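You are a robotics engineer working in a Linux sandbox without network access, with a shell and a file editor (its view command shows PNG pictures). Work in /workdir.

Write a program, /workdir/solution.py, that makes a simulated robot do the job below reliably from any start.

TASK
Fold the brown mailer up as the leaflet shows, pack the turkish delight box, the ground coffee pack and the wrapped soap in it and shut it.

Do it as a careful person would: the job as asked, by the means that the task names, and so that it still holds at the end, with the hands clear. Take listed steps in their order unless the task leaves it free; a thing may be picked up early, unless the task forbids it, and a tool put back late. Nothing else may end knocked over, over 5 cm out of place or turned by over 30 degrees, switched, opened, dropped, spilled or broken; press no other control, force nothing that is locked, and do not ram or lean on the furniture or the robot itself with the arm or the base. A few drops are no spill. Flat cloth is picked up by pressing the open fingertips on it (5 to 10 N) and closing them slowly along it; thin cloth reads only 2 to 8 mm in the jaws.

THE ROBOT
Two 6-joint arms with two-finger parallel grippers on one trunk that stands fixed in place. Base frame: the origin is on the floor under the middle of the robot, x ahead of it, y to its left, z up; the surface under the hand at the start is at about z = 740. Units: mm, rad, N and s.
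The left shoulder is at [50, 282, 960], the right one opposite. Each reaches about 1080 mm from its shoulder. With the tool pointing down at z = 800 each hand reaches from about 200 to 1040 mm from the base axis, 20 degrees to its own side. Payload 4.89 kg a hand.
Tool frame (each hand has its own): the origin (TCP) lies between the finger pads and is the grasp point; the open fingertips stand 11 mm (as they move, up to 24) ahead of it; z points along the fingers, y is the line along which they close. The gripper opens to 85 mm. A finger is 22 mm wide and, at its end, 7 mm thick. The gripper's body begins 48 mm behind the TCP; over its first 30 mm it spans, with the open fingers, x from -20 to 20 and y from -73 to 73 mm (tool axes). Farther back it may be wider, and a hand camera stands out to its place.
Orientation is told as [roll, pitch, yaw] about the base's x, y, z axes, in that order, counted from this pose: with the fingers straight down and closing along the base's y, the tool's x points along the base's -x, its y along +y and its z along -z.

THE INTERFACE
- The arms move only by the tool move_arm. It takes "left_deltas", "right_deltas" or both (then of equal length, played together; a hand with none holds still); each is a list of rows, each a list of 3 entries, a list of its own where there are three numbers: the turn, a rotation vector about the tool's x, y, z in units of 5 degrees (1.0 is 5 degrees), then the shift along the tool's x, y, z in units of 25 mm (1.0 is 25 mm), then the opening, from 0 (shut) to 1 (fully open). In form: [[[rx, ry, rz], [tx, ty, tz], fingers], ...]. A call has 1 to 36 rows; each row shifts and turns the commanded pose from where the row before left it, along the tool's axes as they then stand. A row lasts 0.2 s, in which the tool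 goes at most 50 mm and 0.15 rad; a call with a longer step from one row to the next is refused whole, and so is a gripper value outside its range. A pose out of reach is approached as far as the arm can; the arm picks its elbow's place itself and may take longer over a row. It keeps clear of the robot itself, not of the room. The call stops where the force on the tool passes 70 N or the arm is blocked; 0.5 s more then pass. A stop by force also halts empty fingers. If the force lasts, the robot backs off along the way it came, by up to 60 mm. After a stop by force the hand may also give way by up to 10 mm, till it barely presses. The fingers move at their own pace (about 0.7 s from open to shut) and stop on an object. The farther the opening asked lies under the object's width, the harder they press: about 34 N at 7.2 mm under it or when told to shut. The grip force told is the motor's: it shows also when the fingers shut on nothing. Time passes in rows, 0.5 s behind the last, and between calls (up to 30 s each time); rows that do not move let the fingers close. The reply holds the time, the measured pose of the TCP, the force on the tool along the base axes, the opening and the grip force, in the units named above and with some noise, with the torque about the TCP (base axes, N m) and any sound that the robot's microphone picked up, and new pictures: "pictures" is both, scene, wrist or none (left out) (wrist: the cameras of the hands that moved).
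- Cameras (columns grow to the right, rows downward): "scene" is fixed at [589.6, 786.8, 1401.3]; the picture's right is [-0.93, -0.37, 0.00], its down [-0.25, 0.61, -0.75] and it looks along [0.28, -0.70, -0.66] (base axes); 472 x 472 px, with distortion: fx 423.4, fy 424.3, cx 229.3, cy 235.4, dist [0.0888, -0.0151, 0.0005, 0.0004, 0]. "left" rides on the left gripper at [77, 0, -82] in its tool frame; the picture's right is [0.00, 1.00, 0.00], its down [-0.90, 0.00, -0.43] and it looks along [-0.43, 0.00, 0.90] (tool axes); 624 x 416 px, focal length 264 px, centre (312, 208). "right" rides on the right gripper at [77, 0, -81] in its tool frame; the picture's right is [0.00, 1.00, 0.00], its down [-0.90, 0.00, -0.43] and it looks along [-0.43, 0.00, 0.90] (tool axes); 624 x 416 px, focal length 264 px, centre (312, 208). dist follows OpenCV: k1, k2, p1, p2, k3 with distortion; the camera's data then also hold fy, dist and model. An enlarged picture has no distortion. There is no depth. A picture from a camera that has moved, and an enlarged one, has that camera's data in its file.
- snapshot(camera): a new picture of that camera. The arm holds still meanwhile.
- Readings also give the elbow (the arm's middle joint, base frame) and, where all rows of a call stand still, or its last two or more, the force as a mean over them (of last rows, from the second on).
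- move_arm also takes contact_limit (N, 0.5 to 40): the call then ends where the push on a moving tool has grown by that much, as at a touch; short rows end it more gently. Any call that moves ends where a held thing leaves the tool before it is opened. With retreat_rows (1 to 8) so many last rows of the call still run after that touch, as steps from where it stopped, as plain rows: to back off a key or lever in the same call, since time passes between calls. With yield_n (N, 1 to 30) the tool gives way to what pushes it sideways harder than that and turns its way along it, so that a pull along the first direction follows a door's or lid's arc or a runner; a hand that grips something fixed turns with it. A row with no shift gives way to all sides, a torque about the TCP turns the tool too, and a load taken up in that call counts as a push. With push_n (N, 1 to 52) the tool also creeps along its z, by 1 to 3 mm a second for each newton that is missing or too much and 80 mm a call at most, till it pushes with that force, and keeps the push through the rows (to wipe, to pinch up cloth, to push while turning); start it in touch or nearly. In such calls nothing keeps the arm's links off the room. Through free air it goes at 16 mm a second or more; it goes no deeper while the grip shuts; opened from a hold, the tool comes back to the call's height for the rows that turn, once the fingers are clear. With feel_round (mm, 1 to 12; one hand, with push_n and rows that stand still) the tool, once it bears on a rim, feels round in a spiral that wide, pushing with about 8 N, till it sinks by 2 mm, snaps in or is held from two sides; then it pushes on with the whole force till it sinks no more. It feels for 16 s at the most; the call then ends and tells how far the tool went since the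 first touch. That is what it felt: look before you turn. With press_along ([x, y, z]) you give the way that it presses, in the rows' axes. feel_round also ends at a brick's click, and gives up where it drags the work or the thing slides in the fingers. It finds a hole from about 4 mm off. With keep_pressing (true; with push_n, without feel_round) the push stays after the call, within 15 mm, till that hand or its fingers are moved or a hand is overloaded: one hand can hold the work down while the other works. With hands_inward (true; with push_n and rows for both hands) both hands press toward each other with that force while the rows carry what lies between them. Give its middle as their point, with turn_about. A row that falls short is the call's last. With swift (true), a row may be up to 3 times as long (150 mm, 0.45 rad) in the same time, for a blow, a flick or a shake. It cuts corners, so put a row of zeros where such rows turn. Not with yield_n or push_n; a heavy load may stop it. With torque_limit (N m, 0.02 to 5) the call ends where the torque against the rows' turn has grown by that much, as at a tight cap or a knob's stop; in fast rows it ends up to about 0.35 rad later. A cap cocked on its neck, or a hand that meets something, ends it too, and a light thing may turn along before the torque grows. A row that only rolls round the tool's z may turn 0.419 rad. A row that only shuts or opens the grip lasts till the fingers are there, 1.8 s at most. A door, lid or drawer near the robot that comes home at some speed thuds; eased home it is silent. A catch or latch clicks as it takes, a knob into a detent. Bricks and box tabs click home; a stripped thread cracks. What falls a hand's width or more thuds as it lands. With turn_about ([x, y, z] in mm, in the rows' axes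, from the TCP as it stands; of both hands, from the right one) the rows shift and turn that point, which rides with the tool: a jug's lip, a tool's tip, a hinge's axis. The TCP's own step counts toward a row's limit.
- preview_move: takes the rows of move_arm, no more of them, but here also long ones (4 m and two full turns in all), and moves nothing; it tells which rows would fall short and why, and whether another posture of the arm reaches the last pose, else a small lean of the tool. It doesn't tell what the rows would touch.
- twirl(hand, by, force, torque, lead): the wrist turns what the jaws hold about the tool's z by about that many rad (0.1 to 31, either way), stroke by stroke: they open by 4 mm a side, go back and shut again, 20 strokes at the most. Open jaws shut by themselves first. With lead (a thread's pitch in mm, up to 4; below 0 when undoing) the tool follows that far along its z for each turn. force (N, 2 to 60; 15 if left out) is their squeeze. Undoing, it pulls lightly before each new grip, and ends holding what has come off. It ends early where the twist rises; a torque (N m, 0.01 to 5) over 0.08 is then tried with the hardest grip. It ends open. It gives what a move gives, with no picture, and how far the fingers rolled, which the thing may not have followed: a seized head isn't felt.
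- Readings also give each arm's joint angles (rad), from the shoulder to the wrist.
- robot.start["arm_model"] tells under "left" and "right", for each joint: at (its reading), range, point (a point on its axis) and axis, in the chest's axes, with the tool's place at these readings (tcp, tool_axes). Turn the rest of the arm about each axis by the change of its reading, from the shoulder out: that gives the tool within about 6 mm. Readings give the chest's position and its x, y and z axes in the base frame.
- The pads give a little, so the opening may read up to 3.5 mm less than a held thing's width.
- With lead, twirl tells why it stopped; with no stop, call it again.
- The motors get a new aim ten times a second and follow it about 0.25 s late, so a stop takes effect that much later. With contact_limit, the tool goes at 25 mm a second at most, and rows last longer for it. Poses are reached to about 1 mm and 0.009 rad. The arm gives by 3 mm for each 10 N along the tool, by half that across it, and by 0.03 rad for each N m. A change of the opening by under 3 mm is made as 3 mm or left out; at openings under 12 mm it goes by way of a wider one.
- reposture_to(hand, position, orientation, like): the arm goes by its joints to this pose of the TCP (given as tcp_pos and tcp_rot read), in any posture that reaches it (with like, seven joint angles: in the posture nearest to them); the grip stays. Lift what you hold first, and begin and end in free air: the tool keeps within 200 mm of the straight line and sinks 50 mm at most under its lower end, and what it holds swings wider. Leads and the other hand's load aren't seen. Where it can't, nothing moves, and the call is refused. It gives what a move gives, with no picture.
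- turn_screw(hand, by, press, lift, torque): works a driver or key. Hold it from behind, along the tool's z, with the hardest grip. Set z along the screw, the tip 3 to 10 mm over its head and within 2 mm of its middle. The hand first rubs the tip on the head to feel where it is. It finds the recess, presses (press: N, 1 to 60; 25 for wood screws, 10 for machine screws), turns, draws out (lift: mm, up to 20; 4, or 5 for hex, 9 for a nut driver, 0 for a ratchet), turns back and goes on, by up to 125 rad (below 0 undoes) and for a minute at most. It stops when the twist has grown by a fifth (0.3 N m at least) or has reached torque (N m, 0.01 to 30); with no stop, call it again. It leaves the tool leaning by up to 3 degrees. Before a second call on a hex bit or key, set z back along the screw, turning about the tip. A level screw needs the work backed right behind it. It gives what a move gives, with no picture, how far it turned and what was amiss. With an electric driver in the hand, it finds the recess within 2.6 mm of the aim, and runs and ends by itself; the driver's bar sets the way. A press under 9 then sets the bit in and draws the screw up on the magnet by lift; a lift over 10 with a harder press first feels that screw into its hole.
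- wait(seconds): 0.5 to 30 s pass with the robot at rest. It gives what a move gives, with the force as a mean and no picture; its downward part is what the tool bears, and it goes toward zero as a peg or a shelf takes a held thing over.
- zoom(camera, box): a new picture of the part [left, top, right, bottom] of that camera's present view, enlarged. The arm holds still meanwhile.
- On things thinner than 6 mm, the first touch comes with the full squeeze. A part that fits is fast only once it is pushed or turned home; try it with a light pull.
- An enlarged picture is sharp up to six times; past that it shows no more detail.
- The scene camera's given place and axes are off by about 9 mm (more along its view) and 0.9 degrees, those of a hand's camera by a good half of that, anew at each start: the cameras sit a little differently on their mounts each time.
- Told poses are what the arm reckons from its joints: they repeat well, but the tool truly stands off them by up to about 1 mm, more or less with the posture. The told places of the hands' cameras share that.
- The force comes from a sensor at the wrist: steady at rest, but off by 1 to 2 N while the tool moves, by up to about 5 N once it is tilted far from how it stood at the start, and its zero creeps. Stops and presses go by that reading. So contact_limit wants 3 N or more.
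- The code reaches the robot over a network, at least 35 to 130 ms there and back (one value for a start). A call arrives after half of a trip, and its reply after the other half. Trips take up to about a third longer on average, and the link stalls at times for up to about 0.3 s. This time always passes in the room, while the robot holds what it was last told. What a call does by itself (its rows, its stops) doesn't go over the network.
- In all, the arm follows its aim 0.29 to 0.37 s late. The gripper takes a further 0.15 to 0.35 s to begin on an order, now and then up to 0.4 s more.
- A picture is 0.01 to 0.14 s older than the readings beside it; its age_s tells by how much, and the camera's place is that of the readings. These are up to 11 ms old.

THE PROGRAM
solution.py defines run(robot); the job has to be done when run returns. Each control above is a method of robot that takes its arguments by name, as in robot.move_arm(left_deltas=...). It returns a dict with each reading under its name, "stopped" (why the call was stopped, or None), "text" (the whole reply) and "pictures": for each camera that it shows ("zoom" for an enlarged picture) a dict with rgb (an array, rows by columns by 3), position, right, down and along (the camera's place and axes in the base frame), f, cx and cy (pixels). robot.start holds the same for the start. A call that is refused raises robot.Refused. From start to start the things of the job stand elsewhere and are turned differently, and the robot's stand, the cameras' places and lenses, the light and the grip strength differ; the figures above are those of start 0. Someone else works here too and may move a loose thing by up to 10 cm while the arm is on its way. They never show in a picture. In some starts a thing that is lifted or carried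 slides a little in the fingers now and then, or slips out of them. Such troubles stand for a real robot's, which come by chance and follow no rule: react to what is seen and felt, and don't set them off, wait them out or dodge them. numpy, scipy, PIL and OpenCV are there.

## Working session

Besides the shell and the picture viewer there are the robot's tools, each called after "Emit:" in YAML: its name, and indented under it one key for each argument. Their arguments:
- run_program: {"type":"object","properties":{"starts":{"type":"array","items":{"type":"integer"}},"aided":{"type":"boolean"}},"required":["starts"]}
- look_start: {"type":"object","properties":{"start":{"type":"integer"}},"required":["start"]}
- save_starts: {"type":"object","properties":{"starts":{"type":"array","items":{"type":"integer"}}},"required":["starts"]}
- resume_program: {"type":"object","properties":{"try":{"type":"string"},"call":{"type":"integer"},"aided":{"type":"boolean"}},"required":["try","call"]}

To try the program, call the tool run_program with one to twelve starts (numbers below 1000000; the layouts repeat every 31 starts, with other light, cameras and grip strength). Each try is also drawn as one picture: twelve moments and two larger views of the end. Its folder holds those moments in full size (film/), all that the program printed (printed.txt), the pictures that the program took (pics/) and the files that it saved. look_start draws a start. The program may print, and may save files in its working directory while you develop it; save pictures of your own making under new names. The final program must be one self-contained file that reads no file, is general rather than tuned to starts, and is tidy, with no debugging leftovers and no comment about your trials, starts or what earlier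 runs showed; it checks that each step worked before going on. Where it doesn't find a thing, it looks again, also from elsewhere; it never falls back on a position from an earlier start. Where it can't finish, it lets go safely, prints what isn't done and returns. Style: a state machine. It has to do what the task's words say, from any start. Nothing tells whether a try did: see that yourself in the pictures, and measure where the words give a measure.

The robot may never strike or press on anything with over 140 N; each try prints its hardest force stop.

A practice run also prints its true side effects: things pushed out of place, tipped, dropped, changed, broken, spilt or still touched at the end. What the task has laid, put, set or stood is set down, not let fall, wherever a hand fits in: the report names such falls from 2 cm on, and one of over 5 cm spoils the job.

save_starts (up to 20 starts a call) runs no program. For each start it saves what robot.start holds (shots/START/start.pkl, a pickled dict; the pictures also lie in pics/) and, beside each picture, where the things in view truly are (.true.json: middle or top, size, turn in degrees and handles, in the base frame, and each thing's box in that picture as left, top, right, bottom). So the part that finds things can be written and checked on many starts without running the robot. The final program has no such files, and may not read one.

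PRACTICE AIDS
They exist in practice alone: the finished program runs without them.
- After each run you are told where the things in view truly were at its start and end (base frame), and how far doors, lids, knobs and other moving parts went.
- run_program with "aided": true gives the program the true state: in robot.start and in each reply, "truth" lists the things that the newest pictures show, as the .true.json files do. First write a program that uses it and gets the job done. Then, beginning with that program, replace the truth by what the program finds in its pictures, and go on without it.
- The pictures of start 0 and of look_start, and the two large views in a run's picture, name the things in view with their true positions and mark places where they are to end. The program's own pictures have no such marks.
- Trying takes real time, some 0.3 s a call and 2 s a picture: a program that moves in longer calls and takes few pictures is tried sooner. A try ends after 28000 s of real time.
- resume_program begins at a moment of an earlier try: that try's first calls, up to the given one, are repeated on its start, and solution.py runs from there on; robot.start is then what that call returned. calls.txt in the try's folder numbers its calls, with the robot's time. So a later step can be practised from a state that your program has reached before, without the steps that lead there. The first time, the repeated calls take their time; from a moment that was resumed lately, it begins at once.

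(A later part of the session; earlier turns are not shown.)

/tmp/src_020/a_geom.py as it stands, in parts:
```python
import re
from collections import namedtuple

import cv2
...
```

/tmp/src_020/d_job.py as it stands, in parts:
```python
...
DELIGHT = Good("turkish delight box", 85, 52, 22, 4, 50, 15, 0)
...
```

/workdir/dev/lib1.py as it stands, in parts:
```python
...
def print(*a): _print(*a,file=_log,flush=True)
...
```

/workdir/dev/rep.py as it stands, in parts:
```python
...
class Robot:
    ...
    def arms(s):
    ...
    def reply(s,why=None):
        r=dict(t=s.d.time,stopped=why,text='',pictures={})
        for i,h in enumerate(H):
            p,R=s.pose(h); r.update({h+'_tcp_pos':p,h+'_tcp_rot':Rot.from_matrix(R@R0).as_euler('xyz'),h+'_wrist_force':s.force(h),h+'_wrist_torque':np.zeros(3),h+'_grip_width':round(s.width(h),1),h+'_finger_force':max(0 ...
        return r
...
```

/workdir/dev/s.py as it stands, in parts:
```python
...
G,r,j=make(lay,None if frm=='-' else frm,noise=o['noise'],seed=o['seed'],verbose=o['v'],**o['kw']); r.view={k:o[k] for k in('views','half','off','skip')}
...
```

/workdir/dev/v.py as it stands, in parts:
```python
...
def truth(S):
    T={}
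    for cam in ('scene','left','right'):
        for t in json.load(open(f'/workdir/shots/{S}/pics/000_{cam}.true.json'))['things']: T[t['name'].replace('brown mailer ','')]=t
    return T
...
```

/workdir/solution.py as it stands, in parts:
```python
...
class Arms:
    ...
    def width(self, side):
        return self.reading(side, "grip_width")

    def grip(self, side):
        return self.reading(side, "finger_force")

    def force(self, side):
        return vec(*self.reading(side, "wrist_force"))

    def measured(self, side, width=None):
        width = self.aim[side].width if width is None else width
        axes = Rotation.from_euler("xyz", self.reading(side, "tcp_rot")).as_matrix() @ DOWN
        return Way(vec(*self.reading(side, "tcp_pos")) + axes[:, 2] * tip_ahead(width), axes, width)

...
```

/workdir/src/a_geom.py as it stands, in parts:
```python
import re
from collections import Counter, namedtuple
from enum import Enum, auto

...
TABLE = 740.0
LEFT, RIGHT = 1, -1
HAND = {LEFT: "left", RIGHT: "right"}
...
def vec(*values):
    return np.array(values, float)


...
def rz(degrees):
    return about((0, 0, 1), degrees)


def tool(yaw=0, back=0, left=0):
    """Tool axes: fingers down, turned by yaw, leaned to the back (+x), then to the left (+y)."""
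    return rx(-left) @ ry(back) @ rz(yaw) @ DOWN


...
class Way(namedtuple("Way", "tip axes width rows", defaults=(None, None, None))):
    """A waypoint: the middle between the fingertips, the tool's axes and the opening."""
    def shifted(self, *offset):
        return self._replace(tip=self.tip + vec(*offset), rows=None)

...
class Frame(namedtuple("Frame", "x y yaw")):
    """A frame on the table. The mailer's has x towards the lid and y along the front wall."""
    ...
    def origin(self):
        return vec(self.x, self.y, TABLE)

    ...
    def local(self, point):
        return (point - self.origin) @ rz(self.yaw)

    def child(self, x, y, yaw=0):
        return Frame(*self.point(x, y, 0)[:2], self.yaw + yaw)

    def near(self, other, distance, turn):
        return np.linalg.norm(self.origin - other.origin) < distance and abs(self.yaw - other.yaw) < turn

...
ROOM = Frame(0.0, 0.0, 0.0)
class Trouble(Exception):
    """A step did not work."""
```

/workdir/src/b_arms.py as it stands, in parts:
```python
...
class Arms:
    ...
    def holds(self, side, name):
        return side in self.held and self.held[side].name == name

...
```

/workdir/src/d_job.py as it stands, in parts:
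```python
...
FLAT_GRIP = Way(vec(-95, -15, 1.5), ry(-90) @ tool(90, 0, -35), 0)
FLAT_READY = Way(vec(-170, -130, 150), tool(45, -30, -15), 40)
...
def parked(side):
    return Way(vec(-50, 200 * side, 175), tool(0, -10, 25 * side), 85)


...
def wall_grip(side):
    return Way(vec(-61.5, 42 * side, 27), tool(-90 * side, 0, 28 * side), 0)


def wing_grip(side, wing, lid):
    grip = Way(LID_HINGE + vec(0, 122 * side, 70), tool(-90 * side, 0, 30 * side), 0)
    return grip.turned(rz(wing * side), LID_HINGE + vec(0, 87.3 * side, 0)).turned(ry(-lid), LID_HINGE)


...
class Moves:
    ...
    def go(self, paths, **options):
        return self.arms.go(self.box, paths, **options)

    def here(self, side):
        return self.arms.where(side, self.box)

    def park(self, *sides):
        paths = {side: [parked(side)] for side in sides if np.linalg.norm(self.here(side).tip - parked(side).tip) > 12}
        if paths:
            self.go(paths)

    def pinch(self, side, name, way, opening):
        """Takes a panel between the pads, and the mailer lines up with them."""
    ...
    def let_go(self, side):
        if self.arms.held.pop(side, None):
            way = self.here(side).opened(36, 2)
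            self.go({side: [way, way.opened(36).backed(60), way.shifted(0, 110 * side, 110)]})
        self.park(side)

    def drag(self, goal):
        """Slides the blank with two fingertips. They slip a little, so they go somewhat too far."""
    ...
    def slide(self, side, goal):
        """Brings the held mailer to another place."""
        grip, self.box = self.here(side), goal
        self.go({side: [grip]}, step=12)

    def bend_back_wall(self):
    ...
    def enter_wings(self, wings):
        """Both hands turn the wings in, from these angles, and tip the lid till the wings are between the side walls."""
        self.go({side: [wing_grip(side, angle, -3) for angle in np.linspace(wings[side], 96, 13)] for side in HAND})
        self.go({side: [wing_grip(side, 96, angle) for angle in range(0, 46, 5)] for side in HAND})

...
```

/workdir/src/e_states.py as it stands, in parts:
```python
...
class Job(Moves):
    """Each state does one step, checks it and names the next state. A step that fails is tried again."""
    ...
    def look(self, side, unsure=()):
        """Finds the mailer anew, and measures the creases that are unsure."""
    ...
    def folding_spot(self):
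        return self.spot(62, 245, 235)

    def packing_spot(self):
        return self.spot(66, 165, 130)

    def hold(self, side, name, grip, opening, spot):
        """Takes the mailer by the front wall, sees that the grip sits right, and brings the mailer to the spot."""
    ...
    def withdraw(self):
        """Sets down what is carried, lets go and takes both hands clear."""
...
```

```bash
cd /workdir; cat src/e_states.py
```

```text
# ---------------------------------------------------------------- the job

class State(Enum):
    SURVEY = "finding the mailer and the goods"
    RAISE_BACK = "creasing the back wall"
    STAND_BACK = "standing the back wall up"
    STAND_FRONT = "standing the front wall up"
    FOLD_EARS = "folding the ears in"
    ROLL_SIDES = "rolling the side walls over the ears"
    PACK = "packing the goods"
    CREASE_TUCK = "creasing the tuck flap"
    SHUT = "shutting the lid"
    DONE = "nothing"


class Job(Moves):
    """Each state does one step, checks it and names the next state. A step that fails is tried again."""

    TRIES = 4
    SEEN = 0.09

    def __init__(self, robot):
        super().__init__(robot)
        self.robot = robot
        self.mounts = {side: np.zeros(6) for side in HAND}
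        self.white = self.table = self.tray = None
        self.folds = {}
        self.locked, self.packed = [], []
        self.carried = None

    def run(self):
        state, failures = State.SURVEY, 0
        while state is not State.DONE:
            try:
                state, failures = getattr(self, state.name.lower())(), 0
            except (Trouble, self.robot.Refused) as trouble:
                failures += 1
                print(f"Trouble in {state.value}: {trouble}")
                self.withdraw()
                if failures == self.TRIES:
                    steps = list(State)
                    print("Not done:", "; ".join(step.value for step in steps[steps.index(state):-1]))
                    return
        print("The mailer is folded, packed and shut.")

    # ---- looking

    def view(self, side, frame=None, way=None):
        if way is not None:
            self.arms.go(frame, {side: [way, way]})
        return View(self.robot.snapshot(camera=HAND[side])["pictures"][HAND[side]], self.mounts[side])

    def sight(self, view, unsure):
        for reach, turn in ((12, 5), (130, 40)):
            sighting = find_mailer(view, self.box, self.folds, unsure, reach, turn)
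            if sighting.score > self.SEEN:
                return sighting
        return None

    def look(self, side, unsure=()):
        """Finds the mailer anew, and measures the creases that are unsure."""
        spot = lookout(side)
        for way in (spot, spot, spot.shifted(-40, 40 * side, 90), spot):
            sighting = self.sight(self.view(side, self.box, way), dict(unsure))
            if sighting:
                stayed = sighting.frame.near(self.box, 40, 15)
                self.box, self.folds = sighting.frame, sighting.folds
                if stayed:
                    return
        raise Trouble("the mailer is not to be seen")

    def check(self, name, least):
        if self.folds[name] < least:
            raise Trouble(f"the crease {name} stands at only {self.folds[name]:.0f} degrees")

    def floor_at(self, point):
        """The height of what a good lies on at this point, or None off the table and in the box."""
        x, y, _ = self.table.local(point)
        if not 0 < x < 450 or np.abs(self.box.local(point)[:2] / (70, 105)).max() < 1 or abs(y - self.tray.y) > 400:
            return None
        return TRAY_FLOOR if np.abs(self.tray.local(point)[:2]).max() < TRAY_HALF else 0

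    def good_in(self, view, good):
        score, frame = find_good(view, self.white, good, self.floor_at)
        return frame._replace(yaw=(frame.yaw + 70) % 180 - 70) if score > self.SEEN else None

    # ---- places and holds

    def spot(self, depth, clearance, least):
        """A place so deep on the table and so far to the left of the tray."""
        tray_edge = self.table.local(self.tray.origin)[1] + TRAY_HALF * (cos(self.tray.yaw) + abs(sin(self.tray.yaw)))
        return self.table.child(depth, max(tray_edge + clearance, least))

    def folding_spot(self):
        return self.spot(62, 245, 235)

    def packing_spot(self):
        return self.spot(66, 165, 130)

    def hold(self, side, name, grip, opening, spot):
        """Takes the mailer by the front wall, sees that the grip sits right, and brings the mailer to the spot."""
        self.pinch(side, name, grip, opening)
        self.look(-side)
        if np.linalg.norm(self.here(side).tip - grip.tip) > 12:
            raise Trouble(f"the grip on the {name} is askew")
        if not self.box.near(spot, 6, 1.5):
            self.slide(side, spot)

    def hold_blank(self):
        """Slides the flat front wall over the table's edge, where the right hand can take it."""
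        if self.arms.holds(RIGHT, "blank"):
            return
        spot = self.folding_spot()
        self.arms.go(spot, {RIGHT: [parked(RIGHT).shifted(-60, -90, 30)]})
        for _ in range(7):
            self.look(LEFT)
            x, y, _ = spot.local(self.box.origin)
            if -12 < x < 5 and -10 < y < 20 and abs(self.box.yaw - spot.yaw) < 7:
                self.go({RIGHT: [FLAT_READY]})
                return self.hold(RIGHT, "blank", FLAT_GRIP, 40, spot)
            self.drag(spot.child(-3, 3))
            self.box = spot
        raise Trouble("the blank does not follow the fingers")

    def hold_box(self, side, spot):
        if not self.arms.holds(side, "front wall"):
            self.let_go(-side)
            self.look(side)
            self.hold(side, "front wall", wall_grip(side), 50, spot)

    def place_box(self):
        if not self.box.near(self.packing_spot(), 8, 4):
            self.hold_box(RIGHT, self.packing_spot())
        self.let_go(RIGHT)
        self.park(LEFT)

    def hold_wing(self, side):
        if not self.arms.holds(side, "wing"):
            self.go({side: [Way(vec(10, 190 * side, 215), tool(-45 * side, 0, 20 * side), 50)]})
            self.pinch(side, "wing", wing_grip(side, self.folds.get(("wing", side), 0), self.folds.get("lid", 0) - 3), 80)

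    def withdraw(self):
        """Sets down what is carried, lets go and takes both hands clear."""
        for step, side in ((self.put_back, RIGHT), (self.back_off, RIGHT), (self.back_off, LEFT), (self.park, RIGHT), (self.park, LEFT)):
            try:
                if self.table:
                    step(side)
            except (Trouble, self.robot.Refused) as trouble:
                print("Trouble in withdrawing:", trouble)

    def put_back(self, side):
        carried, self.carried = self.carried, None
        if carried and self.arms.held.get(side):
            high = TABLE + 115 - self.arms.aim[side].tip[2]
            self.arms.go(ROOM, {side: [self.arms.where(side).shifted(0, 0, high), carried.shifted(0, 0, 105), carried.shifted(0, 0, 20)]})
            self.arms.go(ROOM, {side: [carried]}, step=4, contact_limit=6)

    def back_off(self, side):
        self.arms.held.pop(side, None)
        way = self.here(side)
        if way.tip[2] < 170:
            way = way.opened(min(85, self.arms.width(side) + 12 * (self.arms.width(side) > 1)), 3)
            self.go({side: [way, way.backed(80), way.backed(80).shifted(0, 30 * side, 70)]})
            self.arms.aim[side] = self.arms.measured(side)

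    # ---- the states

    def survey(self):
        self.arms.go(ROOM, {RIGHT: [Way(vec(560, -300, 260), tool(), 85)]})
        for y, height in ((260, 280), (420, 340), (60, 340)):
            view = self.view(LEFT, ROOM, Way(vec(630, y, height), tool(0, -5), 85))
            sighting = find_mailer(view, Frame(770, y, 0), {}, {}, 170, 60)
            if sighting.score > self.SEEN:
                break
        else:
            raise Trouble("the mailer is not to be seen")
        blank = sighting.frame._replace(yaw=0)
        lefts = [self.view(LEFT, blank, lookout(LEFT).turned(rz(yaw), vec(45, 70, 0)).shifted(0, y, rise))
                 for yaw, y, rise in ((55, -60, -30), (0, -40, 0), (-60, -40, 50))]
        self.arms.go(blank, {LEFT: [parked(LEFT).shifted(-30, 40, 60)]})
        rights = [self.view(RIGHT, blank, way) for way in (Way(vec(-50, -130, 235), tool(0, -12, -20), 85), Way(vec(10, -150, 215), tool(55, -12, -18), 85))]
        left, frame, _ = calibrate(lefts, [], sighting.frame)
        right, self.box, score = calibrate(rights, lefts, frame)
        if score < self.SEEN:
            raise Trouble("the views of the blank do not agree")
        self.mounts = {LEFT: left, RIGHT: right}
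        self.white = white_balance(rights[0], self.box)
        table = find_table(lefts, self.box)
        if not table:
            raise Trouble("the table's edge is not to be seen")
        for y in (-160, -300, -30):
            self.tray = find_tray(self.view(RIGHT, table, Way(vec(150, y, 250), tool(0, -8), 85)), self.white, table)
            if self.tray:
                self.table = table
                return State.RAISE_BACK
        raise Trouble("the tray is not to be seen")

    def raise_back(self):
        self.hold_blank()
        self.bend_back_wall()
        self.park(LEFT)
        self.folds["back"] = 30
        self.look(LEFT, {"back": (0, 60)})
        self.check("back", 20)
        return State.STAND_BACK

    def stand_back(self):
        self.hold_blank()
        self.park(LEFT)
        self.push_back_wall()
        self.park(LEFT)
        self.folds.update({"back": 94, (EAR[BACK], LEFT): -37, (EAR[BACK], RIGHT): -37})
        self.look(LEFT, {"back": (40, 110)})
        self.check("back", 85)
        return State.STAND_FRONT

    def stand_front(self):
        flat = self.folds.get("front", 0) < 25
        if flat:
            self.hold_blank()
        else:
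            self.look(LEFT, {"front": (25, 110)})
            self.go({RIGHT: [FLAT_READY]})
        self.park(LEFT)
        self.hold_side_down()
        if flat:
            self.bend_front_wall()
            self.folds["front"] = 50
        self.push_front_wall()
        self.arms.unpress(LEFT)
        self.park(LEFT, RIGHT)
        self.folds.update({"front": 92, (EAR[FRONT], LEFT): -37, (EAR[FRONT], RIGHT): -37})
        self.look(LEFT, {"front": (30, 110), "back": (80, 104)})
        self.park(LEFT)
        self.check("front", 82)
        return State.FOLD_EARS

    def open_ears(self, side):
        return [end for end in EAR if self.folds[EAR[end], side] < 68]

    def fold_ears(self):
        side = LEFT if self.open_ears(LEFT) else RIGHT
        self.hold_box(-side, self.folding_spot())
        for end in self.open_ears(side):
            self.park(side)
            self.push_ear(side, end)
            self.folds[EAR[end], side] = 85
        self.look(side, {"back": (70, 100), **{(name, side): (-45, 105) for name in EAR.values()}})
        if self.open_ears(side):
            raise Trouble(f"an ear on the {HAND[side]} stands out")
        return State.FOLD_EARS if self.open_ears(RIGHT) else State.ROLL_SIDES

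    def roll_sides(self):
        side = LEFT if self.locked else RIGHT
        self.hold_box(-side, self.folding_spot())
        self.park(side)
        self.curl_side(side)
        self.lock_side(side)
        self.seat_side(side)
        self.folds.update({(name, side): 90 for name in ("outer", "top", "inner", *EAR.values())})
        self.look(side, {"back": (76, 96), ("outer", side): (50, 94)})
        self.check(("outer", side), 85)
        self.locked.append(side)
        return State.PACK if len(self.locked) == 2 else State.ROLL_SIDES

    def pack(self):
        good = GOODS[len(self.packed)]
        self.place_box()
        self.pick(good)
        self.lay(good)
        self.look(RIGHT)
        self.packed.append(good)
        return State.CREASE_TUCK if len(self.packed) == len(GOODS) else State.PACK

    def pick(self, good):
        middle = self.table.local(self.tray.origin)[1]
        for y, height in ((middle, 250), (middle - 120, 290), (middle + 120, 290)):
            lying = self.good_in(self.view(RIGHT, self.table, Way(vec(150, y, height), tool(0, -8), 85)), good)
            if lying:
                break
        else:
            raise Trouble(f"the {good.name} is not to be seen")
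        for _ in range(3):
            ready = Way(vec(0, 0, self.floor_at(lying.origin) + 8), tool(0, -15), min(85, good.span + 22))
            before, lying = lying, self.good_in(self.view(RIGHT, lying, ready.opened(85).shifted(0, 0, 60)), good)
            if not lying or lying.near(before, 15, 15):
                break
        if not lying or not lying.near(before, 15, 15):
            raise Trouble(f"the {good.name} is no longer where it was")
        self.arms.go(lying, {RIGHT: [ready.shifted(0, 0, 25)]})
        if self.arms.go(lying, {RIGHT: [ready]}, step=5, contact_limit=6):
            raise Trouble(f"the fingers met something on their way to the {good.name}")
        grip = ready.opened(good.span - 4)
        self.arms.go(lying, {RIGHT: [grip._replace(rows=2), grip._replace(rows=2)]})
        self.arms.take(RIGHT, good.name, good.span - 2.8, good.span + 3)
        self.carried = self.arms.where(RIGHT)
        self.arms.go(lying, {RIGHT: [grip.shifted(0, 0, 35)]})

    def lay(self, good):
        """Sets a good on the box's floor. It goes in tilted, so that the hand clears the walls."""
        berth = BERTHS[good]
        grip = Way(vec(0, 0, 8), tool(0, -15), good.span - 4)
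        corner = (abs(sin(berth.roll)) * good.span + abs(sin(berth.pitch)) * good.depth) / 2
        laid = grip.turned(rx(berth.roll) @ ry(berth.pitch), vec(0, 0, 0)).shifted(berth.x, berth.y, 3 + corner)
        self.go({RIGHT: [Way(vec(-15, -245, 105), grip.axes, grip.width)]})
        self.view(RIGHT)
        self.view(LEFT)
        self.go({RIGHT: [laid.shifted(-12, -12 * np.sign(berth.y), 85), laid.shifted(0, -3 * np.sign(berth.y), 30), laid.shifted(0, 0, 12)]})
        self.go({RIGHT: [laid.shifted(0, 0, -1)]}, step=4, contact_limit=6)
        self.carried = None
        del self.arms.held[RIGHT]
        free = self.here(RIGHT).opened(good.span + 7)
        self.go({RIGHT: [free._replace(rows=4), free._replace(rows=2), free.backed(30), free.backed(110)]})

    def crease_tuck(self):
        self.place_box()
        self.hold_wing(RIGHT)
        self.push_tuck()
        self.folds.update({"tuck": 60, "lid": -3, ("wing", RIGHT): 8})
        self.look(LEFT, {"tuck": (0, 90)})
        self.check("tuck", 45)
        return State.SHUT

    def shut(self):
        self.hold_wing(RIGHT)
        self.hold_wing(LEFT)
        self.enter_wings({side: self.folds.get(("wing", side), 0) for side in HAND})
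        self.take_lid()
        self.press_lid()
        self.park(LEFT, RIGHT)
        self.folds.update({"lid": 90, "tuck": 89, ("wing", LEFT): 89, ("wing", RIGHT): 89})
        self.look(LEFT, {"lid": (10, 94)})
        self.park(LEFT)
        self.check("lid", 86)
        return State.DONE


def run(robot):
    Job(robot).run()
```

```bash
cd /workdir; cat dev/aid.py dev/mk.sh dev/f.sh dev/s.py dev/v.py
```

```text
# ================================================================ DEVELOPMENT AID
import sys
np.set_printoptions(precision=1, suppress=True, linewidth=200)
_log = open('log.txt', 'w')
def log(*a): print(*a, file=_log, flush=True)
SHORT = lambda k: {'lid': 'LID'}.get(k, ''.join(w[0] for w in k.split()).upper())
class Spy:
    """wraps the robot: counts calls, keeps the truth"""
    def __init__(s, r, base=0):
        s.r = r; s.start = r.start; s.Refused = r.Refused; s.n = base; s.truth = {}; s.fresh = {}; s.note(r.start)
    def note(s, rep):
        if rep.get('truth'):
            s.fresh = {t['name'].replace('brown mailer ', ''): t for t in rep['truth']}; s.truth.update(s.fresh)
    def __getattr__(s, k):
        def f(**kw):
            rep = getattr(s.r, k)(**kw); s.n += 1; s.note(rep)
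            odd = [l for l in rep['text'].split('\n') if l and not l.startswith(('t:', 'left_', 'right_', 'chest', 'truth')) and 'joints allow' not in l]
            if odd and (k not in ('snapshot', 'zoom') or 'heard' in rep['text']): log('      TEXT', ' | '.join(odd)[:330])
            return rep
        return f
    def frame(s):
        T = s.fresh if 'brown mailer' in s.fresh else s.truth; t = T['brown mailer']; th = t['yaw'] + 90
        if 'left outer wall' in T and 'right outer wall' in T:
            d = vec(*T['left outer wall']['pivot']) - vec(*T['right outer wall']['pivot']); th = np.degrees(np.arctan2(-d[0], d[1]))
        return Frame(t['centre'][0], t['centre'][1], th)
    def peek(s):
        s.snapshot(camera='scene'); f = s.frame()
        return f"({f.x:.0f},{f.y:.0f},{f.yaw:.1f}) t{s.truth['brown mailer']['tilt']} " + ' '.join(f"{SHORT(k)}={t['now']:.0f}" for k, t in sorted(s.fresh.items()) if abs(t.get('now', 0)) > 2.5)
def watch(job, spy, peek=True):
    A = job.arms; go = A.go; job.peeking = peek
    def go2(frame, paths, *a, **k):
        try: return go(frame, paths, *a, **k)
        finally:
            fr = sys._getframe(1)
            while fr.f_code.co_name in ('go', 'go2'): fr = fr.f_back
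            R = rz(-job.box.yaw)
            log(f"#{spy.n} t{A.reply['t']:.0f} {fr.f_code.co_name}", *[f"{HAND[h][0]}:{job.box.local(A.measured(h).tip)} e{R @ (A.measured(h).tip - A.aim[h].tip)} F{R @ A.force(h)} w{A.width(h)}" for h in paths])
            if job.peeking: log('      ', spy.peek())
    A.go = go2
def aided(robot, base=0, peek=True):
    spy = Spy(robot, base); j = Job.__new__(Job); j.arms = Arms(spy)
    def locate(*a, **k):
        log('  locate', spy.peek()); j.box = spy.frame(); return j.box
    def find_good(g):
        if g.name not in spy.fresh: spy.snapshot(camera='right')
        t = spy.truth[g.name]; log('  good', t['centre'], t['yaw'], g.name in spy.fresh)
        return Frame(t['centre'][0], t['centre'][1], (t['yaw'] + (0 if g is DELIGHT else 90) + 70) % 180 - 70)
    def goods():
        for g in (DELIGHT, COFFEE, SOAP):
            t = spy.truth[g.name]; log('  ', g.name, j.box.local(vec(*t['centre'])), t['yaw'], t['tilt'], g.name in spy.fresh)
    j.find_good = find_good; j.goods = goods
    j.locate = locate; locate(); watch(j, spy, peek)
    return j, spy
#!/bin/bash
# usage: mk.sh run_file  -> solution.py for an aided try
cd /workdir; cat src/a_geom.py src/b_arms.py $(ls src/c_*.py 2>/dev/null) src/d_job.py dev/aid.py $1 > solution.py; python3 -m py_compile solution.py && echo built
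#!/bin/bash
cd /workdir/dev; OMP_NUM_THREADS=1 python3 s.py "$@" 2>&1 | sed 's/[lr].pad[ab]\/\(FW\|.LW\):3[0-9]//g; s/  */ /g; s/ tilt0//' | grep -v '| *$' | cut -c1-260
"""usage: s.py layout from|- state[=savename],... [key=value ...]"""
from harness import *
lay,frm,stages=sys.argv[1:4]; o=dict(film=0,views=((215,25),),half=330,off=(40,0,70),cols=6,noise=0,seed=0,skip=('arm0','arm1','arm2'),kw=dict(mu_c=0.3),t0=0,save=1,v=1)
for a in sys.argv[4:]: k,v=a.split('=',1); o[k]=eval(v)
ALL='survey raise_back stand_back stand_front fold_ears=earsL fold_ears=earsR roll_sides=sideR roll_sides=sideL pack=p1 pack=p2 pack=p3 crease_tuck shut'.split()
if stages=='all': stages=','.join(ALL[0 if frm=='-' else [a.split('=')[-1] for a in ALL].index(frm)+1:])
G,r,j=make(lay,None if frm=='-' else frm,noise=o['noise'],seed=o['seed'],verbose=o['v'],**o['kw']); r.view={k:o[k] for k in('views','half','off','skip')}
r.film=[o['film'],r.d.time+o['t0']] if o['film'] else None
try:
    for st in stages.split(','):
        n,*args=st.split('=')[0].split(':'); out=getattr(j,n)(*[eval(a,G) for a in args]); print('==',st,f'{r.d.time:.0f}s',r.state(),out)
        if o['save']: j.save(st.split('=')[-1])
    j.goods()
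except G['Trouble'] as e: print('TROUBLE',e,r.state())
finally:
    if o['film']: r.shot('end'); r.montage('/workdir/m.png',o['cols'])
import sys,pickle,json,glob,time,numpy as np,cv2
np.set_printoptions(precision=1,suppress=True,linewidth=200)
for p in ['/workdir/src/a_geom.py','/workdir/src/b_arms.py']+sorted(glob.glob('/workdir/src/c*.py')): exec(compile(open(p).read(),p,'exec'),globals())
def truth(S):
    T={}
    for cam in ('scene','left','right'):
        for t in json.load(open(f'/workdir/shots/{S}/pics/000_{cam}.true.json'))['things']: T[t['name'].replace('brown mailer ','')]=t
    return T
def true_frame(T):
    t=T['brown mailer']; th=t['yaw']+90
    P=[(vec(*T[k]['centre'][:2]),vec(*l)) for k,l in (('left inner wall',(0,198.75)),('right inner wall',(0,-198.75)),('left outer wall',(0,129.8)),('right outer wall',(0,-129.8)),('left wall top',(0,164.7)),('right wall top',(0,-164.7)),('front wall',(-93,0)),('back wall',(93,0)),('lid',(184,0))) if k in T and abs(T[k]['now'])<1]
    if len(P)>3:
        a=np.array([p[0] for p in P]); b=np.array([p[1] for p in P]); A=a-a.mean(0); B=b-b.mean(0)
        th=np.degrees(np.arctan2((B[:,0]*A[:,1]-B[:,1]*A[:,0]).sum(),(A*B).sum())); c=a.mean(0)-rz(th)[:2,:2]@b.mean(0); return Frame(c[0],c[1],th)
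    return Frame(*t['centre'][:2],th)
def start(S): return pickle.load(open(f'/workdir/shots/{S}/start.pkl','rb'))
def loadpic(fn):
    d=json.load(open(fn[:-4]+'.json')); d=d.get('camera',d) if isinstance(d.get('camera'),dict) else d; d['rgb']=cv2.imread(fn)[...,::-1].copy(); return d
def draw(view,pts,k=2,text='',col=(255,255,0),im=None):
    if im is None: im=cv2.resize(view.rgb[...,::-1],None,fx=k,fy=k,interpolation=cv2.INTER_CUBIC)
    u,v=view.project(pts)
    for a,b in zip(u,v):
        if abs(a)<5000 and abs(b)<5000: cv2.circle(im,(int(((a+.5)*k-.5)*16),int(((b+.5)*k-.5)*16)),14,col,-1,cv2.LINE_AA,4)
    if text: cv2.putText(im,text,(4,18),0,0.55,(255,0,255),2)
    return im
def tile(ims,cols,fn='/workdir/m.png'):
    ims=list(ims)+[ims[0]*0]*(-len(ims)%cols); cv2.imwrite(fn,np.vstack([np.hstack(ims[i:i+cols]) for i in range(0,len(ims),cols)]))
```

```bash
cd /workdir; cat dev/harness.py; ls runs; cat runs/020*/printed.txt | head -30; ls runs/020*/
```

```text
"""Runs the program's states in the replica, with the truth (plus noise) in place of vision."""
import sys,time,pickle,os,glob; sys.path.insert(0,'/workdir/dev')
import rep, numpy as np
np.set_printoptions(precision=1,suppress=True,linewidth=200)
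def load():
    G={}
    for p in sorted(glob.glob('/workdir/src/*.py')): exec(compile(open(p).read(),os.path.basename(p)[:-3],'exec'),G)
    return G
def moved(dx,dy,turn=0):
    c,s=np.cos(np.radians(turn)),np.sin(np.radians(turn))
    return {k:((770+dx+c*(p[0]-770)-s*(p[1]+165),-165+dy+s*(p[0]-770)+c*(p[1]+165),p[2]),y+turn,z,col) for k,(p,y,z,col) in rep.GOODS.items()}
LAY={'nom':dict(c=(751,225),th=36,edge=575,tray=(770,-165)),'far':dict(c=(802,314),th=-7,edge=675,tray=(870,-65),goods=moved(100,100)),
     'rot':dict(c=(760,156),th=29,edge=625,tray=(782,-224),goods=moved(12,-59,90))}
CODE={'FW':'front','BW':'back','LID':'lid','TF':'tuck',**{s+a:(b,n) for s,n in(('L',1),('R',-1)) for a,b in dict(FE='front ear',BE='back ear',OW='outer',WT='top',IW='inner',LW='wing').items()}}
KEEP=('box','folds','locked','packed','carried','table','tray')
def make(lay='nom',load_from=None,noise=0,seed=0,verbose=True,**kw):
    G=load(); r=rep.Robot(**{**LAY[lay],**kw},seed=seed); F=G['Frame']; rng=np.random.default_rng(seed)
    if load_from: r.load(f'/tmp/st_{lay}_{load_from}.pkl')
    j=G['Job'](r); A=j.arms
    for sd,h in G['HAND'].items(): A.aim[sd]=A.measured(sd,r.g[h])
    def frame():
        p,R=r.boxpose(); e=rng.normal(0,1,3)*noise
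        return F(p[0]+e[0],p[1]+e[1],np.degrees(np.arctan2(R[1,0],R[0,0]))+0.4*e[2])
    def view(side,fr=None,way=None):
        if way is not None: A.go(fr,{side:[way,way]})
    def find_mailer(view,guess,folds,unsure,*a):
        an={CODE[k]:v for k,v in r.angles().items()}; return G['Sighting'](frame(),{**folds,**{k:an[k] for k in unsure}},1)
    def find_good(view,white,g,floor_at):
        n=[k for k in r.goods if k in g.name][0]; a=r.m.joint(n).qposadr[0]; q=r.d.qpos[a:a+7]; yaw=np.degrees(2*np.arctan2(q[6],q[3]))+(0 if n=='delight' else 90)
        er=rng.normal(0,1,3)*noise; f=F(q[0]*1000+er[0],q[1]*1000+er[1],yaw+er[2])
        return (1,f) if floor_at(f.origin) is not None else (0,None)
    j.view=view
    G.update(find_mailer=find_mailer,find_good=find_good,calibrate=lambda *a:(np.zeros(6),frame(),1),white_balance=lambda *a:0,find_table=lambda *a:F(r.edge,0,0),find_tray=lambda *a:F(*LAY[lay]['tray'],0))
    def goods():
        p,R=r.boxpose(); out=[]
        for n in r.goods:
            a=r.m.joint(n).qposadr[0]; q=r.d.qpos[a:a+7]; out.append(f"{n}{R.T@(q[:3]*1000-p)} {np.degrees(2*np.arctan2(q[6],q[3])):.0f}")
        print(*out)
    j.goods=goods
    def save(name):
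        r.save(f'/tmp/st_{lay}_{name}.pkl')
        open(f'/tmp/st_{lay}_{name}.txt','w').write(repr({**{k:getattr(j,k) for k in KEEP},'held':A.held}))
    j.save=save
    if load_from:
        D=eval(open(f'/tmp/st_{lay}_{load_from}.txt').read(),{**G,'array':np.array}); A.held=D.pop('held'); j.__dict__.update(D)
    go=A.go
    def go2(*a,**k):
        try: return go(*a,**k)
        finally:
            fr=sys._getframe(1)
            while fr.f_code.co_name in('go','go2','view'): fr=fr.f_back
            rp=r.report()
            if verbose==2 or (verbose and rp): print(f'{r.d.time:5.1f} {fr.f_code.co_name}:{fr.f_lineno} {r.state() if verbose==2 else ""} | {rp}')
    A.go=go2
    return G,r,j
003_start0
004_start0
005_start0
006_start0
007_start0
008_start0
009_start0
010_start0
011_start0
012_start0
013_start0
014_start0
015_start0
016_start0
017_start0
017_start2
018_start2
019_start2
020_start2
calls.txt
film
film.png
log.txt
pics
printed.txt
solution.py
```

```bash
cd /workdir; python3 - <<'E'
import re
p='src/e_states.py'; s=open(p).read()
old=s[s.index("    def hold(self, side, name"):s.index("    def withdraw(self):")]
new='''    def hold(self, side, name, grip, opening):
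        """Takes the mailer by the front wall and sees that the grip sits right."""
        self.pinch(side, name, grip, opening)
        self.look(-side)
        if np.linalg.norm(self.here(side).tip - grip.tip) > 12:
            raise Trouble(f"the grip on the {name} is askew")

    def hold_blank(self):
        """Slides the flat front wall over the table's edge, where the right hand can take it."""
        if self.arms.holds(RIGHT, "blank"):
            return
        spot = self.folding_spot()
        self.arms.go(spot, {RIGHT: [parked(RIGHT).shifted(-60, -90, 30)]})
        for _ in range(7):
            self.look(LEFT)
            x, y, _ = spot.local(self.box.origin)
            if -12 < x < 5 and -10 < y < 20 and abs(self.box.yaw - spot.yaw) < 7:
                self.go({RIGHT: [FLAT_READY]})
                self.hold(RIGHT, "blank", FLAT_GRIP, 40)
                return self.slide(RIGHT, spot)
            self.drag(spot.child(-3, 3))
            self.box = spot
        raise Trouble("the blank does not follow the fingers")

    def hold_box(self, side, spot):
        if not self.arms.holds(side, "front wall"):
            self.let_go(-side)
            self.look(side)
            self.hold(side, "front wall", wall_grip(side), 50)
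        self.slide(side, spot)

    def place_box(self):
        if not self.box.near(self.packing_spot(), 12, 5):
            self.hold_box(RIGHT, self.packing_spot())
        self.let_go(RIGHT)
        self.park(LEFT)

    def hold_wing(self, side):
        if not self.arms.holds(side, "wing"):
            self.look(side, {"lid": (-14, 30), ("wing", side): (-10, 60)})
            self.go({side: [Way(vec(10, 190 * side, 215), tool(-45 * side, 0, 20 * side), 50)]})
            self.pinch(side, "wing", wing_grip(side, self.folds["wing", side], self.folds["lid"] + self.folds["back"] - 90), 80)

'''
s=s.replace(old,new)
s=s.replace('''self.folds.update({"tuck": 60, "lid": -3, ("wing", RIGHT): 8})''','''self.folds.update({"tuck": 60, "lid": 87 - self.folds["back"], ("wing", RIGHT): 8})''')
s=s.replace('''self.enter_wings({side: self.folds.get(("wing", side), 0) for side in HAND})''','''self.enter_wings({side: self.folds["wing", side] for side in HAND})''')
open(p,'w').write(s)
p='src/d_job.py'; s=open(p).read()
s=s.replace('''        grip, self.box = self.here(side), goal
        self.go({side: [grip]}, step=12)
''','''        if not self.box.near(goal, 6, 1.5):
            grip, self.box = self.here(side), goal
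            self.go({side: [grip]}, step=12)
''')
open(p,'w').write(s)
p='src/a_geom.py'; s=open(p).read()
s=s.replace("from collections import Counter, namedtuple\nfrom enum import Enum, auto","from collections import namedtuple\nfrom enum import Enum")
open(p,'w').write(s)
E
cat > dev/aid.py <<'E'


# ================================================================ DEVELOPMENT AID
import sys, pickle, time, traceback
np.set_printoptions(precision=1, suppress=True, linewidth=200)
_log = open('log.txt', 'w')
def log(*a): print(*a, file=_log, flush=True)
SHORT = lambda k: {'lid': 'LID'}.get(k, ''.join(w[0] for w in k.split()).upper())
TNAME = {'front': 'front wall', 'back': 'back wall', 'lid': 'lid', 'tuck': 'tuck flap', **{(a, s): f'{HAND[s]} {b}' for s in HAND for a, b in
         {'front ear': 'front ear', 'back ear': 'back ear', 'outer': 'outer wall', 'top': 'wall top', 'inner': 'inner wall', 'wing': 'lid wing'}.items()}}
class Spy:
    """wraps the robot: counts calls, keeps the truth"""
    def __init__(s, r, base=0):
        s.r = r; s.start = r.start; s.Refused = r.Refused; s.n = base; s.truth = {}; s.fresh = {}; s.note(r.start); s.aided = 'truth' in r.start; s.t = 0
    def note(s, rep):
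        s.t = rep.get('t', 0)
        if rep.get('truth'):
            s.fresh = {t['name'].replace('brown mailer ', ''): t for t in rep['truth']}; s.truth.update(s.fresh)
    def __getattr__(s, k):
        def f(**kw):
            rep = getattr(s.r, k)(**kw); s.n += 1; s.note(rep)
            odd = [l for l in rep['text'].split('\n') if l and not l.startswith(('t:', 'left_', 'right_', 'chest', 'truth')) and 'joints allow' not in l]
            if odd and (k not in ('snapshot', 'zoom') or 'heard' in rep['text']): log('      TEXT', ' | '.join(odd)[:330])
            return rep
        return f
    def frame(s):
        T = s.truth; t = T['brown mailer']; th = t['yaw'] + 90; F = s.fresh
        if 'left outer wall' in F and 'right outer wall' in F:
            d = vec(*T['left outer wall']['pivot']) - vec(*T['right outer wall']['pivot']); th = np.degrees(np.arctan2(-d[0], d[1]))
        return Frame(t['centre'][0], t['centre'][1], (th + 90) % 180 - 90)
    def good(s, g):
        t = s.truth[g.name]
        return Frame(t['centre'][0], t['centre'][1], (t['yaw'] + (0 if g is DELIGHT else 90) + 70) % 180 - 70)
    def peek(s):
        s.snapshot(camera='scene'); f = s.frame()
        return f"({f.x:.0f},{f.y:.0f},{f.yaw:.1f}) t{s.truth['brown mailer']['tilt']} " + ' '.join(f"{SHORT(k)}={t['now']:.0f}" for k, t in sorted(s.fresh.items()) if abs(t.get('now', 0)) > 2.5)
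def fs(f): return f"({f.x:.1f},{f.y:.1f},{f.yaw:.1f})" if f is not None else 'None'
def instrument(robot, peek=True, override=True, base=0):
    G = globals(); spy = Spy(robot, base); job = Job(spy); A = job.arms; go = A.go; data = []
    peek = peek and spy.aided; override = override and spy.aided
    def keep(**k):
        data.append(k); pickle.dump(data, open('data.pkl', 'wb'))
    def caller():
        fr = sys._getframe(2)
        while fr.f_code.co_name in ('go', 'go2', 'view', 'view2'): fr = fr.f_back
        return fr.f_code.co_name
    def go2(frame, paths, *a, **k):
        try: return go(frame, paths, *a, **k)
        finally:
            box = job.box or ROOM; R = rz(-box.yaw); who = caller()
            log(f"#{spy.n} t{A.reply['t']:.0f} {who}", *[f"{HAND[h][0]}:{box.local(A.measured(h).tip)} e{R @ (A.measured(h).tip - A.aim[h].tip)} F{R @ A.force(h)} w{A.width(h)}" for h in paths])
            if peek and who not in ('look', 'survey', 'park'):
                log('      ', spy.peek())
                if who in ('pick', 'lay'): log('      ', *[f"{g.name.split()[1]}{spy.frame().local(vec(*spy.truth[g.name]['centre']))} y{spy.good(g).yaw - spy.frame().yaw:.0f} t{spy.truth[g.name]['tilt']}" + ('' if g.name in spy.fresh else '?') for g in GOODS if g.name in spy.truth])
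    A.go = go2
    view = job.view
    def view2(side, *a, **k):
        v = view(side, *a, **k); v.n = spy.n; v.side = side; seen = dict(spy.fresh)
        if spy.aided: spy.snapshot(camera='scene'); spy.fresh = {**spy.fresh, **seen}
        keep(kind='view', n=v.n, side=side, who=caller(), mount=job.mounts[side], truth=dict(spy.truth), fresh=list(spy.fresh), frame=tuple(spy.frame()) if spy.aided else None,
             hands={h: tuple(A.measured(h)) for h in HAND}, widths={h: A.width(h) for h in HAND}, box=job.box and tuple(job.box), folds=dict(job.folds), white=job.white,
             table=job.table and tuple(job.table), tray=job.tray and tuple(job.tray), packed=len(job.packed), camera={k: x for k, x in v.picture.items() if k != 'rgb'})
        return v
    job.view = view2
    fm, fg, cal, ft, fy = (G[k] for k in ('find_mailer', 'find_good', 'calibrate', 'find_table', 'find_tray'))
    def find_mailer(v, guess, folds, unsure, reach, turn):
        t0 = time.process_time(); s = fm(v, guess, folds, unsure, reach, turn)
        keep(kind='mailer', n=v.n, guess=tuple(guess), folds=dict(folds), unsure=dict(unsure), reach=reach, turn=turn, got=(tuple(s.frame), s.folds, s.score))
        msg = f"  SEE #{v.n} {HAND[v.side]} {fs(s.frame)} score {s.score:.3f} {time.process_time() - t0:.1f}s"
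        if not spy.aided: log(msg, *[f"{SHORT(TNAME[k])}={s.folds[k]:.0f}" for k in unsure]); return s
        f = spy.frame(); an = {k: spy.truth[TNAME[k]]['now'] for k in unsure}
        bad = not s.frame.near(f, 4 if job.table else 25, 2) or s.score <= Job.SEEN or any(abs(s.folds[k] - an[k]) > 6 for k in an)
        log(msg, 'err', vec(*s.frame) - f, *[f"{SHORT(TNAME[k])}={s.folds[k]:.0f}/{an[k]:.0f}" for k in an], 'WRONG' * bad)
        if bad and override and f.near(guess, reach + 8, turn + 5): return Sighting(f, {**folds, **an}, 1)
        return s
    def find_good(v, white, good, floor_at):
        score, fr = fg(v, white, good, floor_at); keep(kind='good', n=v.n, good=good.name, got=(score, fr and tuple(fr)))
        if not spy.aided: log(f"  GOOD #{v.n} {good.name} {fs(fr)} score {score:.3f}"); return score, fr
        f = spy.good(good); err = None if fr is None else vec(fr.x - f.x, fr.y - f.y, (fr.yaw - f.yaw + 90) % 180 - 90)
        bad = err is None or score <= Job.SEEN or np.abs(err).max() > 4
        log(f"  GOOD #{v.n} {good.name} {fs(fr)} score {score:.3f} err", err, 'WRONG' * bool(bad))
        return (1, f) if bad and override else (score, fr)
    def calibrate(*a):
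        t0 = time.process_time(); out = cal(*a); log('  CAL', out[0], fs(out[1]), f'{out[2]:.3f} {time.process_time() - t0:.1f}s', 'err', vec(*out[1]) - spy.frame() if spy.aided else ''); return out
    def find_table(*a):
        out = ft(*a); log('  TABLE', fs(out)); return out
    def find_tray(*a):
        out = fy(*a); t = spy.truth.get('cream goods tray'); log('  TRAY', fs(out), t and (t['centre'], t['yaw']))
        if override and (out is None or np.linalg.norm(out.origin[:2] - t['centre'][:2]) > 15): log('  WRONG'); return Frame(*t['centre'][:2], (t['yaw'] + 45) % 90 - 45)
        return out
    G.update(find_mailer=find_mailer, find_good=find_good, calibrate=calibrate, find_table=find_table, find_tray=find_tray)
    for st in list(State)[:-1]:
        def wrap(name, fn):
            def f():
                log(f'== {name} at call {spy.n} t{spy.t:.0f}')
                pickle.dump({**{k: v for k, v in job.__dict__.items() if k not in ('robot', 'arms') and not callable(v)}, 'held': A.held, 'aim': A.aim}, _Repr(f'state_{spy.n}_{name}.txt'), 0) if False else None
                open('states.txt', 'a').write(repr((spy.n, name, {k: v for k, v in job.__dict__.items() if k not in ('robot', 'arms') and not callable(v)}, A.held)).replace('\n', '') + '\n')
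                try: return fn()
                except Exception as e: log('TROUBLE', repr(e)); raise
            return f
        setattr(job, st.name.lower(), wrap(st.name.lower(), getattr(job, st.name.lower())))
    return job, spy
E
sed -i '/pickle.dump({\*\*{k: v for k, v in job.__dict__/d' dev/aid.py
cat > dev/r_all.py <<'E'
def run(robot):
    job, spy = instrument(robot)
    job.TRIES = 2
    job.run()
    if spy.aided: log(spy.peek())
E
cat > dev/mk.sh <<'E'
#!/bin/bash
# usage: mk.sh [run_file]  -> solution.py (clean without a run file)
cd /workdir; if [ -z "$1" ]; then cat src/*.py > solution.py; else cat src/*.py dev/aid.py $1 > solution.py; fi; python3 -m py_compile solution.py && echo built
E
dev/mk.sh dev/r_all.py; dev/f.sh far sideL all v=1 | tail -40
```

```text
built
214.4 pick:296 | r.pada/delight:19 r.padb/delight:19
214.9 pick:299 | r.pada/delight:19 r.padb/delight:19
217.6 lay:307 | r.pada/delight:19 r.padb/delight:19
219.9 lay:310 | r.pada/delight:19 r.padb/delight:19
221.0 lay:311 | r.pada/delight:19 r.padb/delight:19
223.1 lay:315 | r.pada/delight:6 r.padb/delight:6
== pack=p1 224s (740.9,227.0,-0.0) th0.0 FW=91 BW=90 LID=3 LFE=90 LBE=90 LOW=90 LWT=92 LIW=88 LLW=6 RFE=90 RBE=90 ROW=90 RWT=89 RIW=90 RLW=7 State.PACK
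231.4 pick:296 | r.pada/coffee:18 r.padb/coffee:18
231.9 pick:299 | r.pada/coffee:19 r.padb/coffee:18
233.2 lay:307 | r.pada/coffee:18 r.padb/coffee:18
235.3 lay:310 | r.pada/coffee:19 r.padb/coffee:18 right REACH:0.99
236.4 lay:311 | r.pada/coffee:18 r.padb/coffee:18
238.5 lay:315 | r.pada/coffee:6 r.padb/coffee:6 r.follb/RIW:1
== pack=p2 240s (740.9,227.0,-0.0) th0.0 FW=91 BW=90 LID=3 LFE=90 LBE=90 LOW=90 LWT=91 LIW=88 LLW=6 RFE=90 RBE=90 ROW=90 RWT=89 RIW=90 RLW=7 State.PACK
246.6 pick:296 | r.pada/soap:19 r.padb/soap:19
247.1 pick:299 | r.pada/soap:19 r.padb/soap:19
248.4 lay:307 | r.pada/soap:19 r.padb/soap:19
250.5 lay:310 | r.pada/soap:19 r.padb/soap:19
251.6 lay:311 | r.pada/soap:19 r.padb/soap:19
253.7 lay:315 | r.pada/soap:6 r.padb/soap:6
== pack=p3 255s (740.9,227.0,-0.0) th0.0 FW=92 BW=91 LID=3 LFE=90 LBE=90 LOW=90 LWT=90 LIW=89 LLW=6 RFE=90 RBE=90 ROW=90 RWT=89 RIW=90 RLW=7 State.CREASE_TUCK
269.2 push_tuck:208 | l.padb/TF:3 l.pada/TF:4
271.5 push_tuck:209 | l.pada/TF:4 
== crease_tuck 273s (732.4,220.2,-0.0) th5.4 FW=92 BW=88 TF=64 LFE=90 LBE=90 LOW=90 LWT=90 LIW=89 LLW=6 RFE=90 RBE=90 ROW=90 RWT=89 RIW=91 RLW=13 State.SHUT
292.3 take_lid:226 | r.pada/TF:4 l.linkb/TF:3
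294.8 leave_wing:219 | r.pada/TF:0 r.padb/LID:1
298.1 press_lid:235 | r.padb/LID:1 r.pada/TF:1 l.padb/BW:1 l.pada/BW:1
299.6 press_lid:240 | l.pada/BW:1 l.padb/BW:1 r.padb/LID:3 r.pada/TF:2
300.7 press_lid:240 | l.pada/BW:1 l.padb/BW:2 r.padb/LID:4 r.pada/TF:4
302.2 press_lid:240 | l.pada/BW:1 l.padb/BW:2 r.pada/TF:5 r.padb/LID:6
304.5 press_lid:240 | l.pada/BW:1 l.padb/BW:1 r.padb/LID:9
== shut 311s (731.1,220.7,-0.0) th5.6 FW=86 BW=92 LID=90 TF=89 LFE=90 LBE=90 LOW=90 LWT=89 LIW=91 LLW=88 RFE=90 RBE=90 ROW=90 RWT=89 RIW=92 RLW=88 State.DONE
delight[ 2.3 49.6 12.5] -174 coffee[ 27.3 -29.3 11.5] -84 soap[-21.7 -28.4 11.5] -84
```

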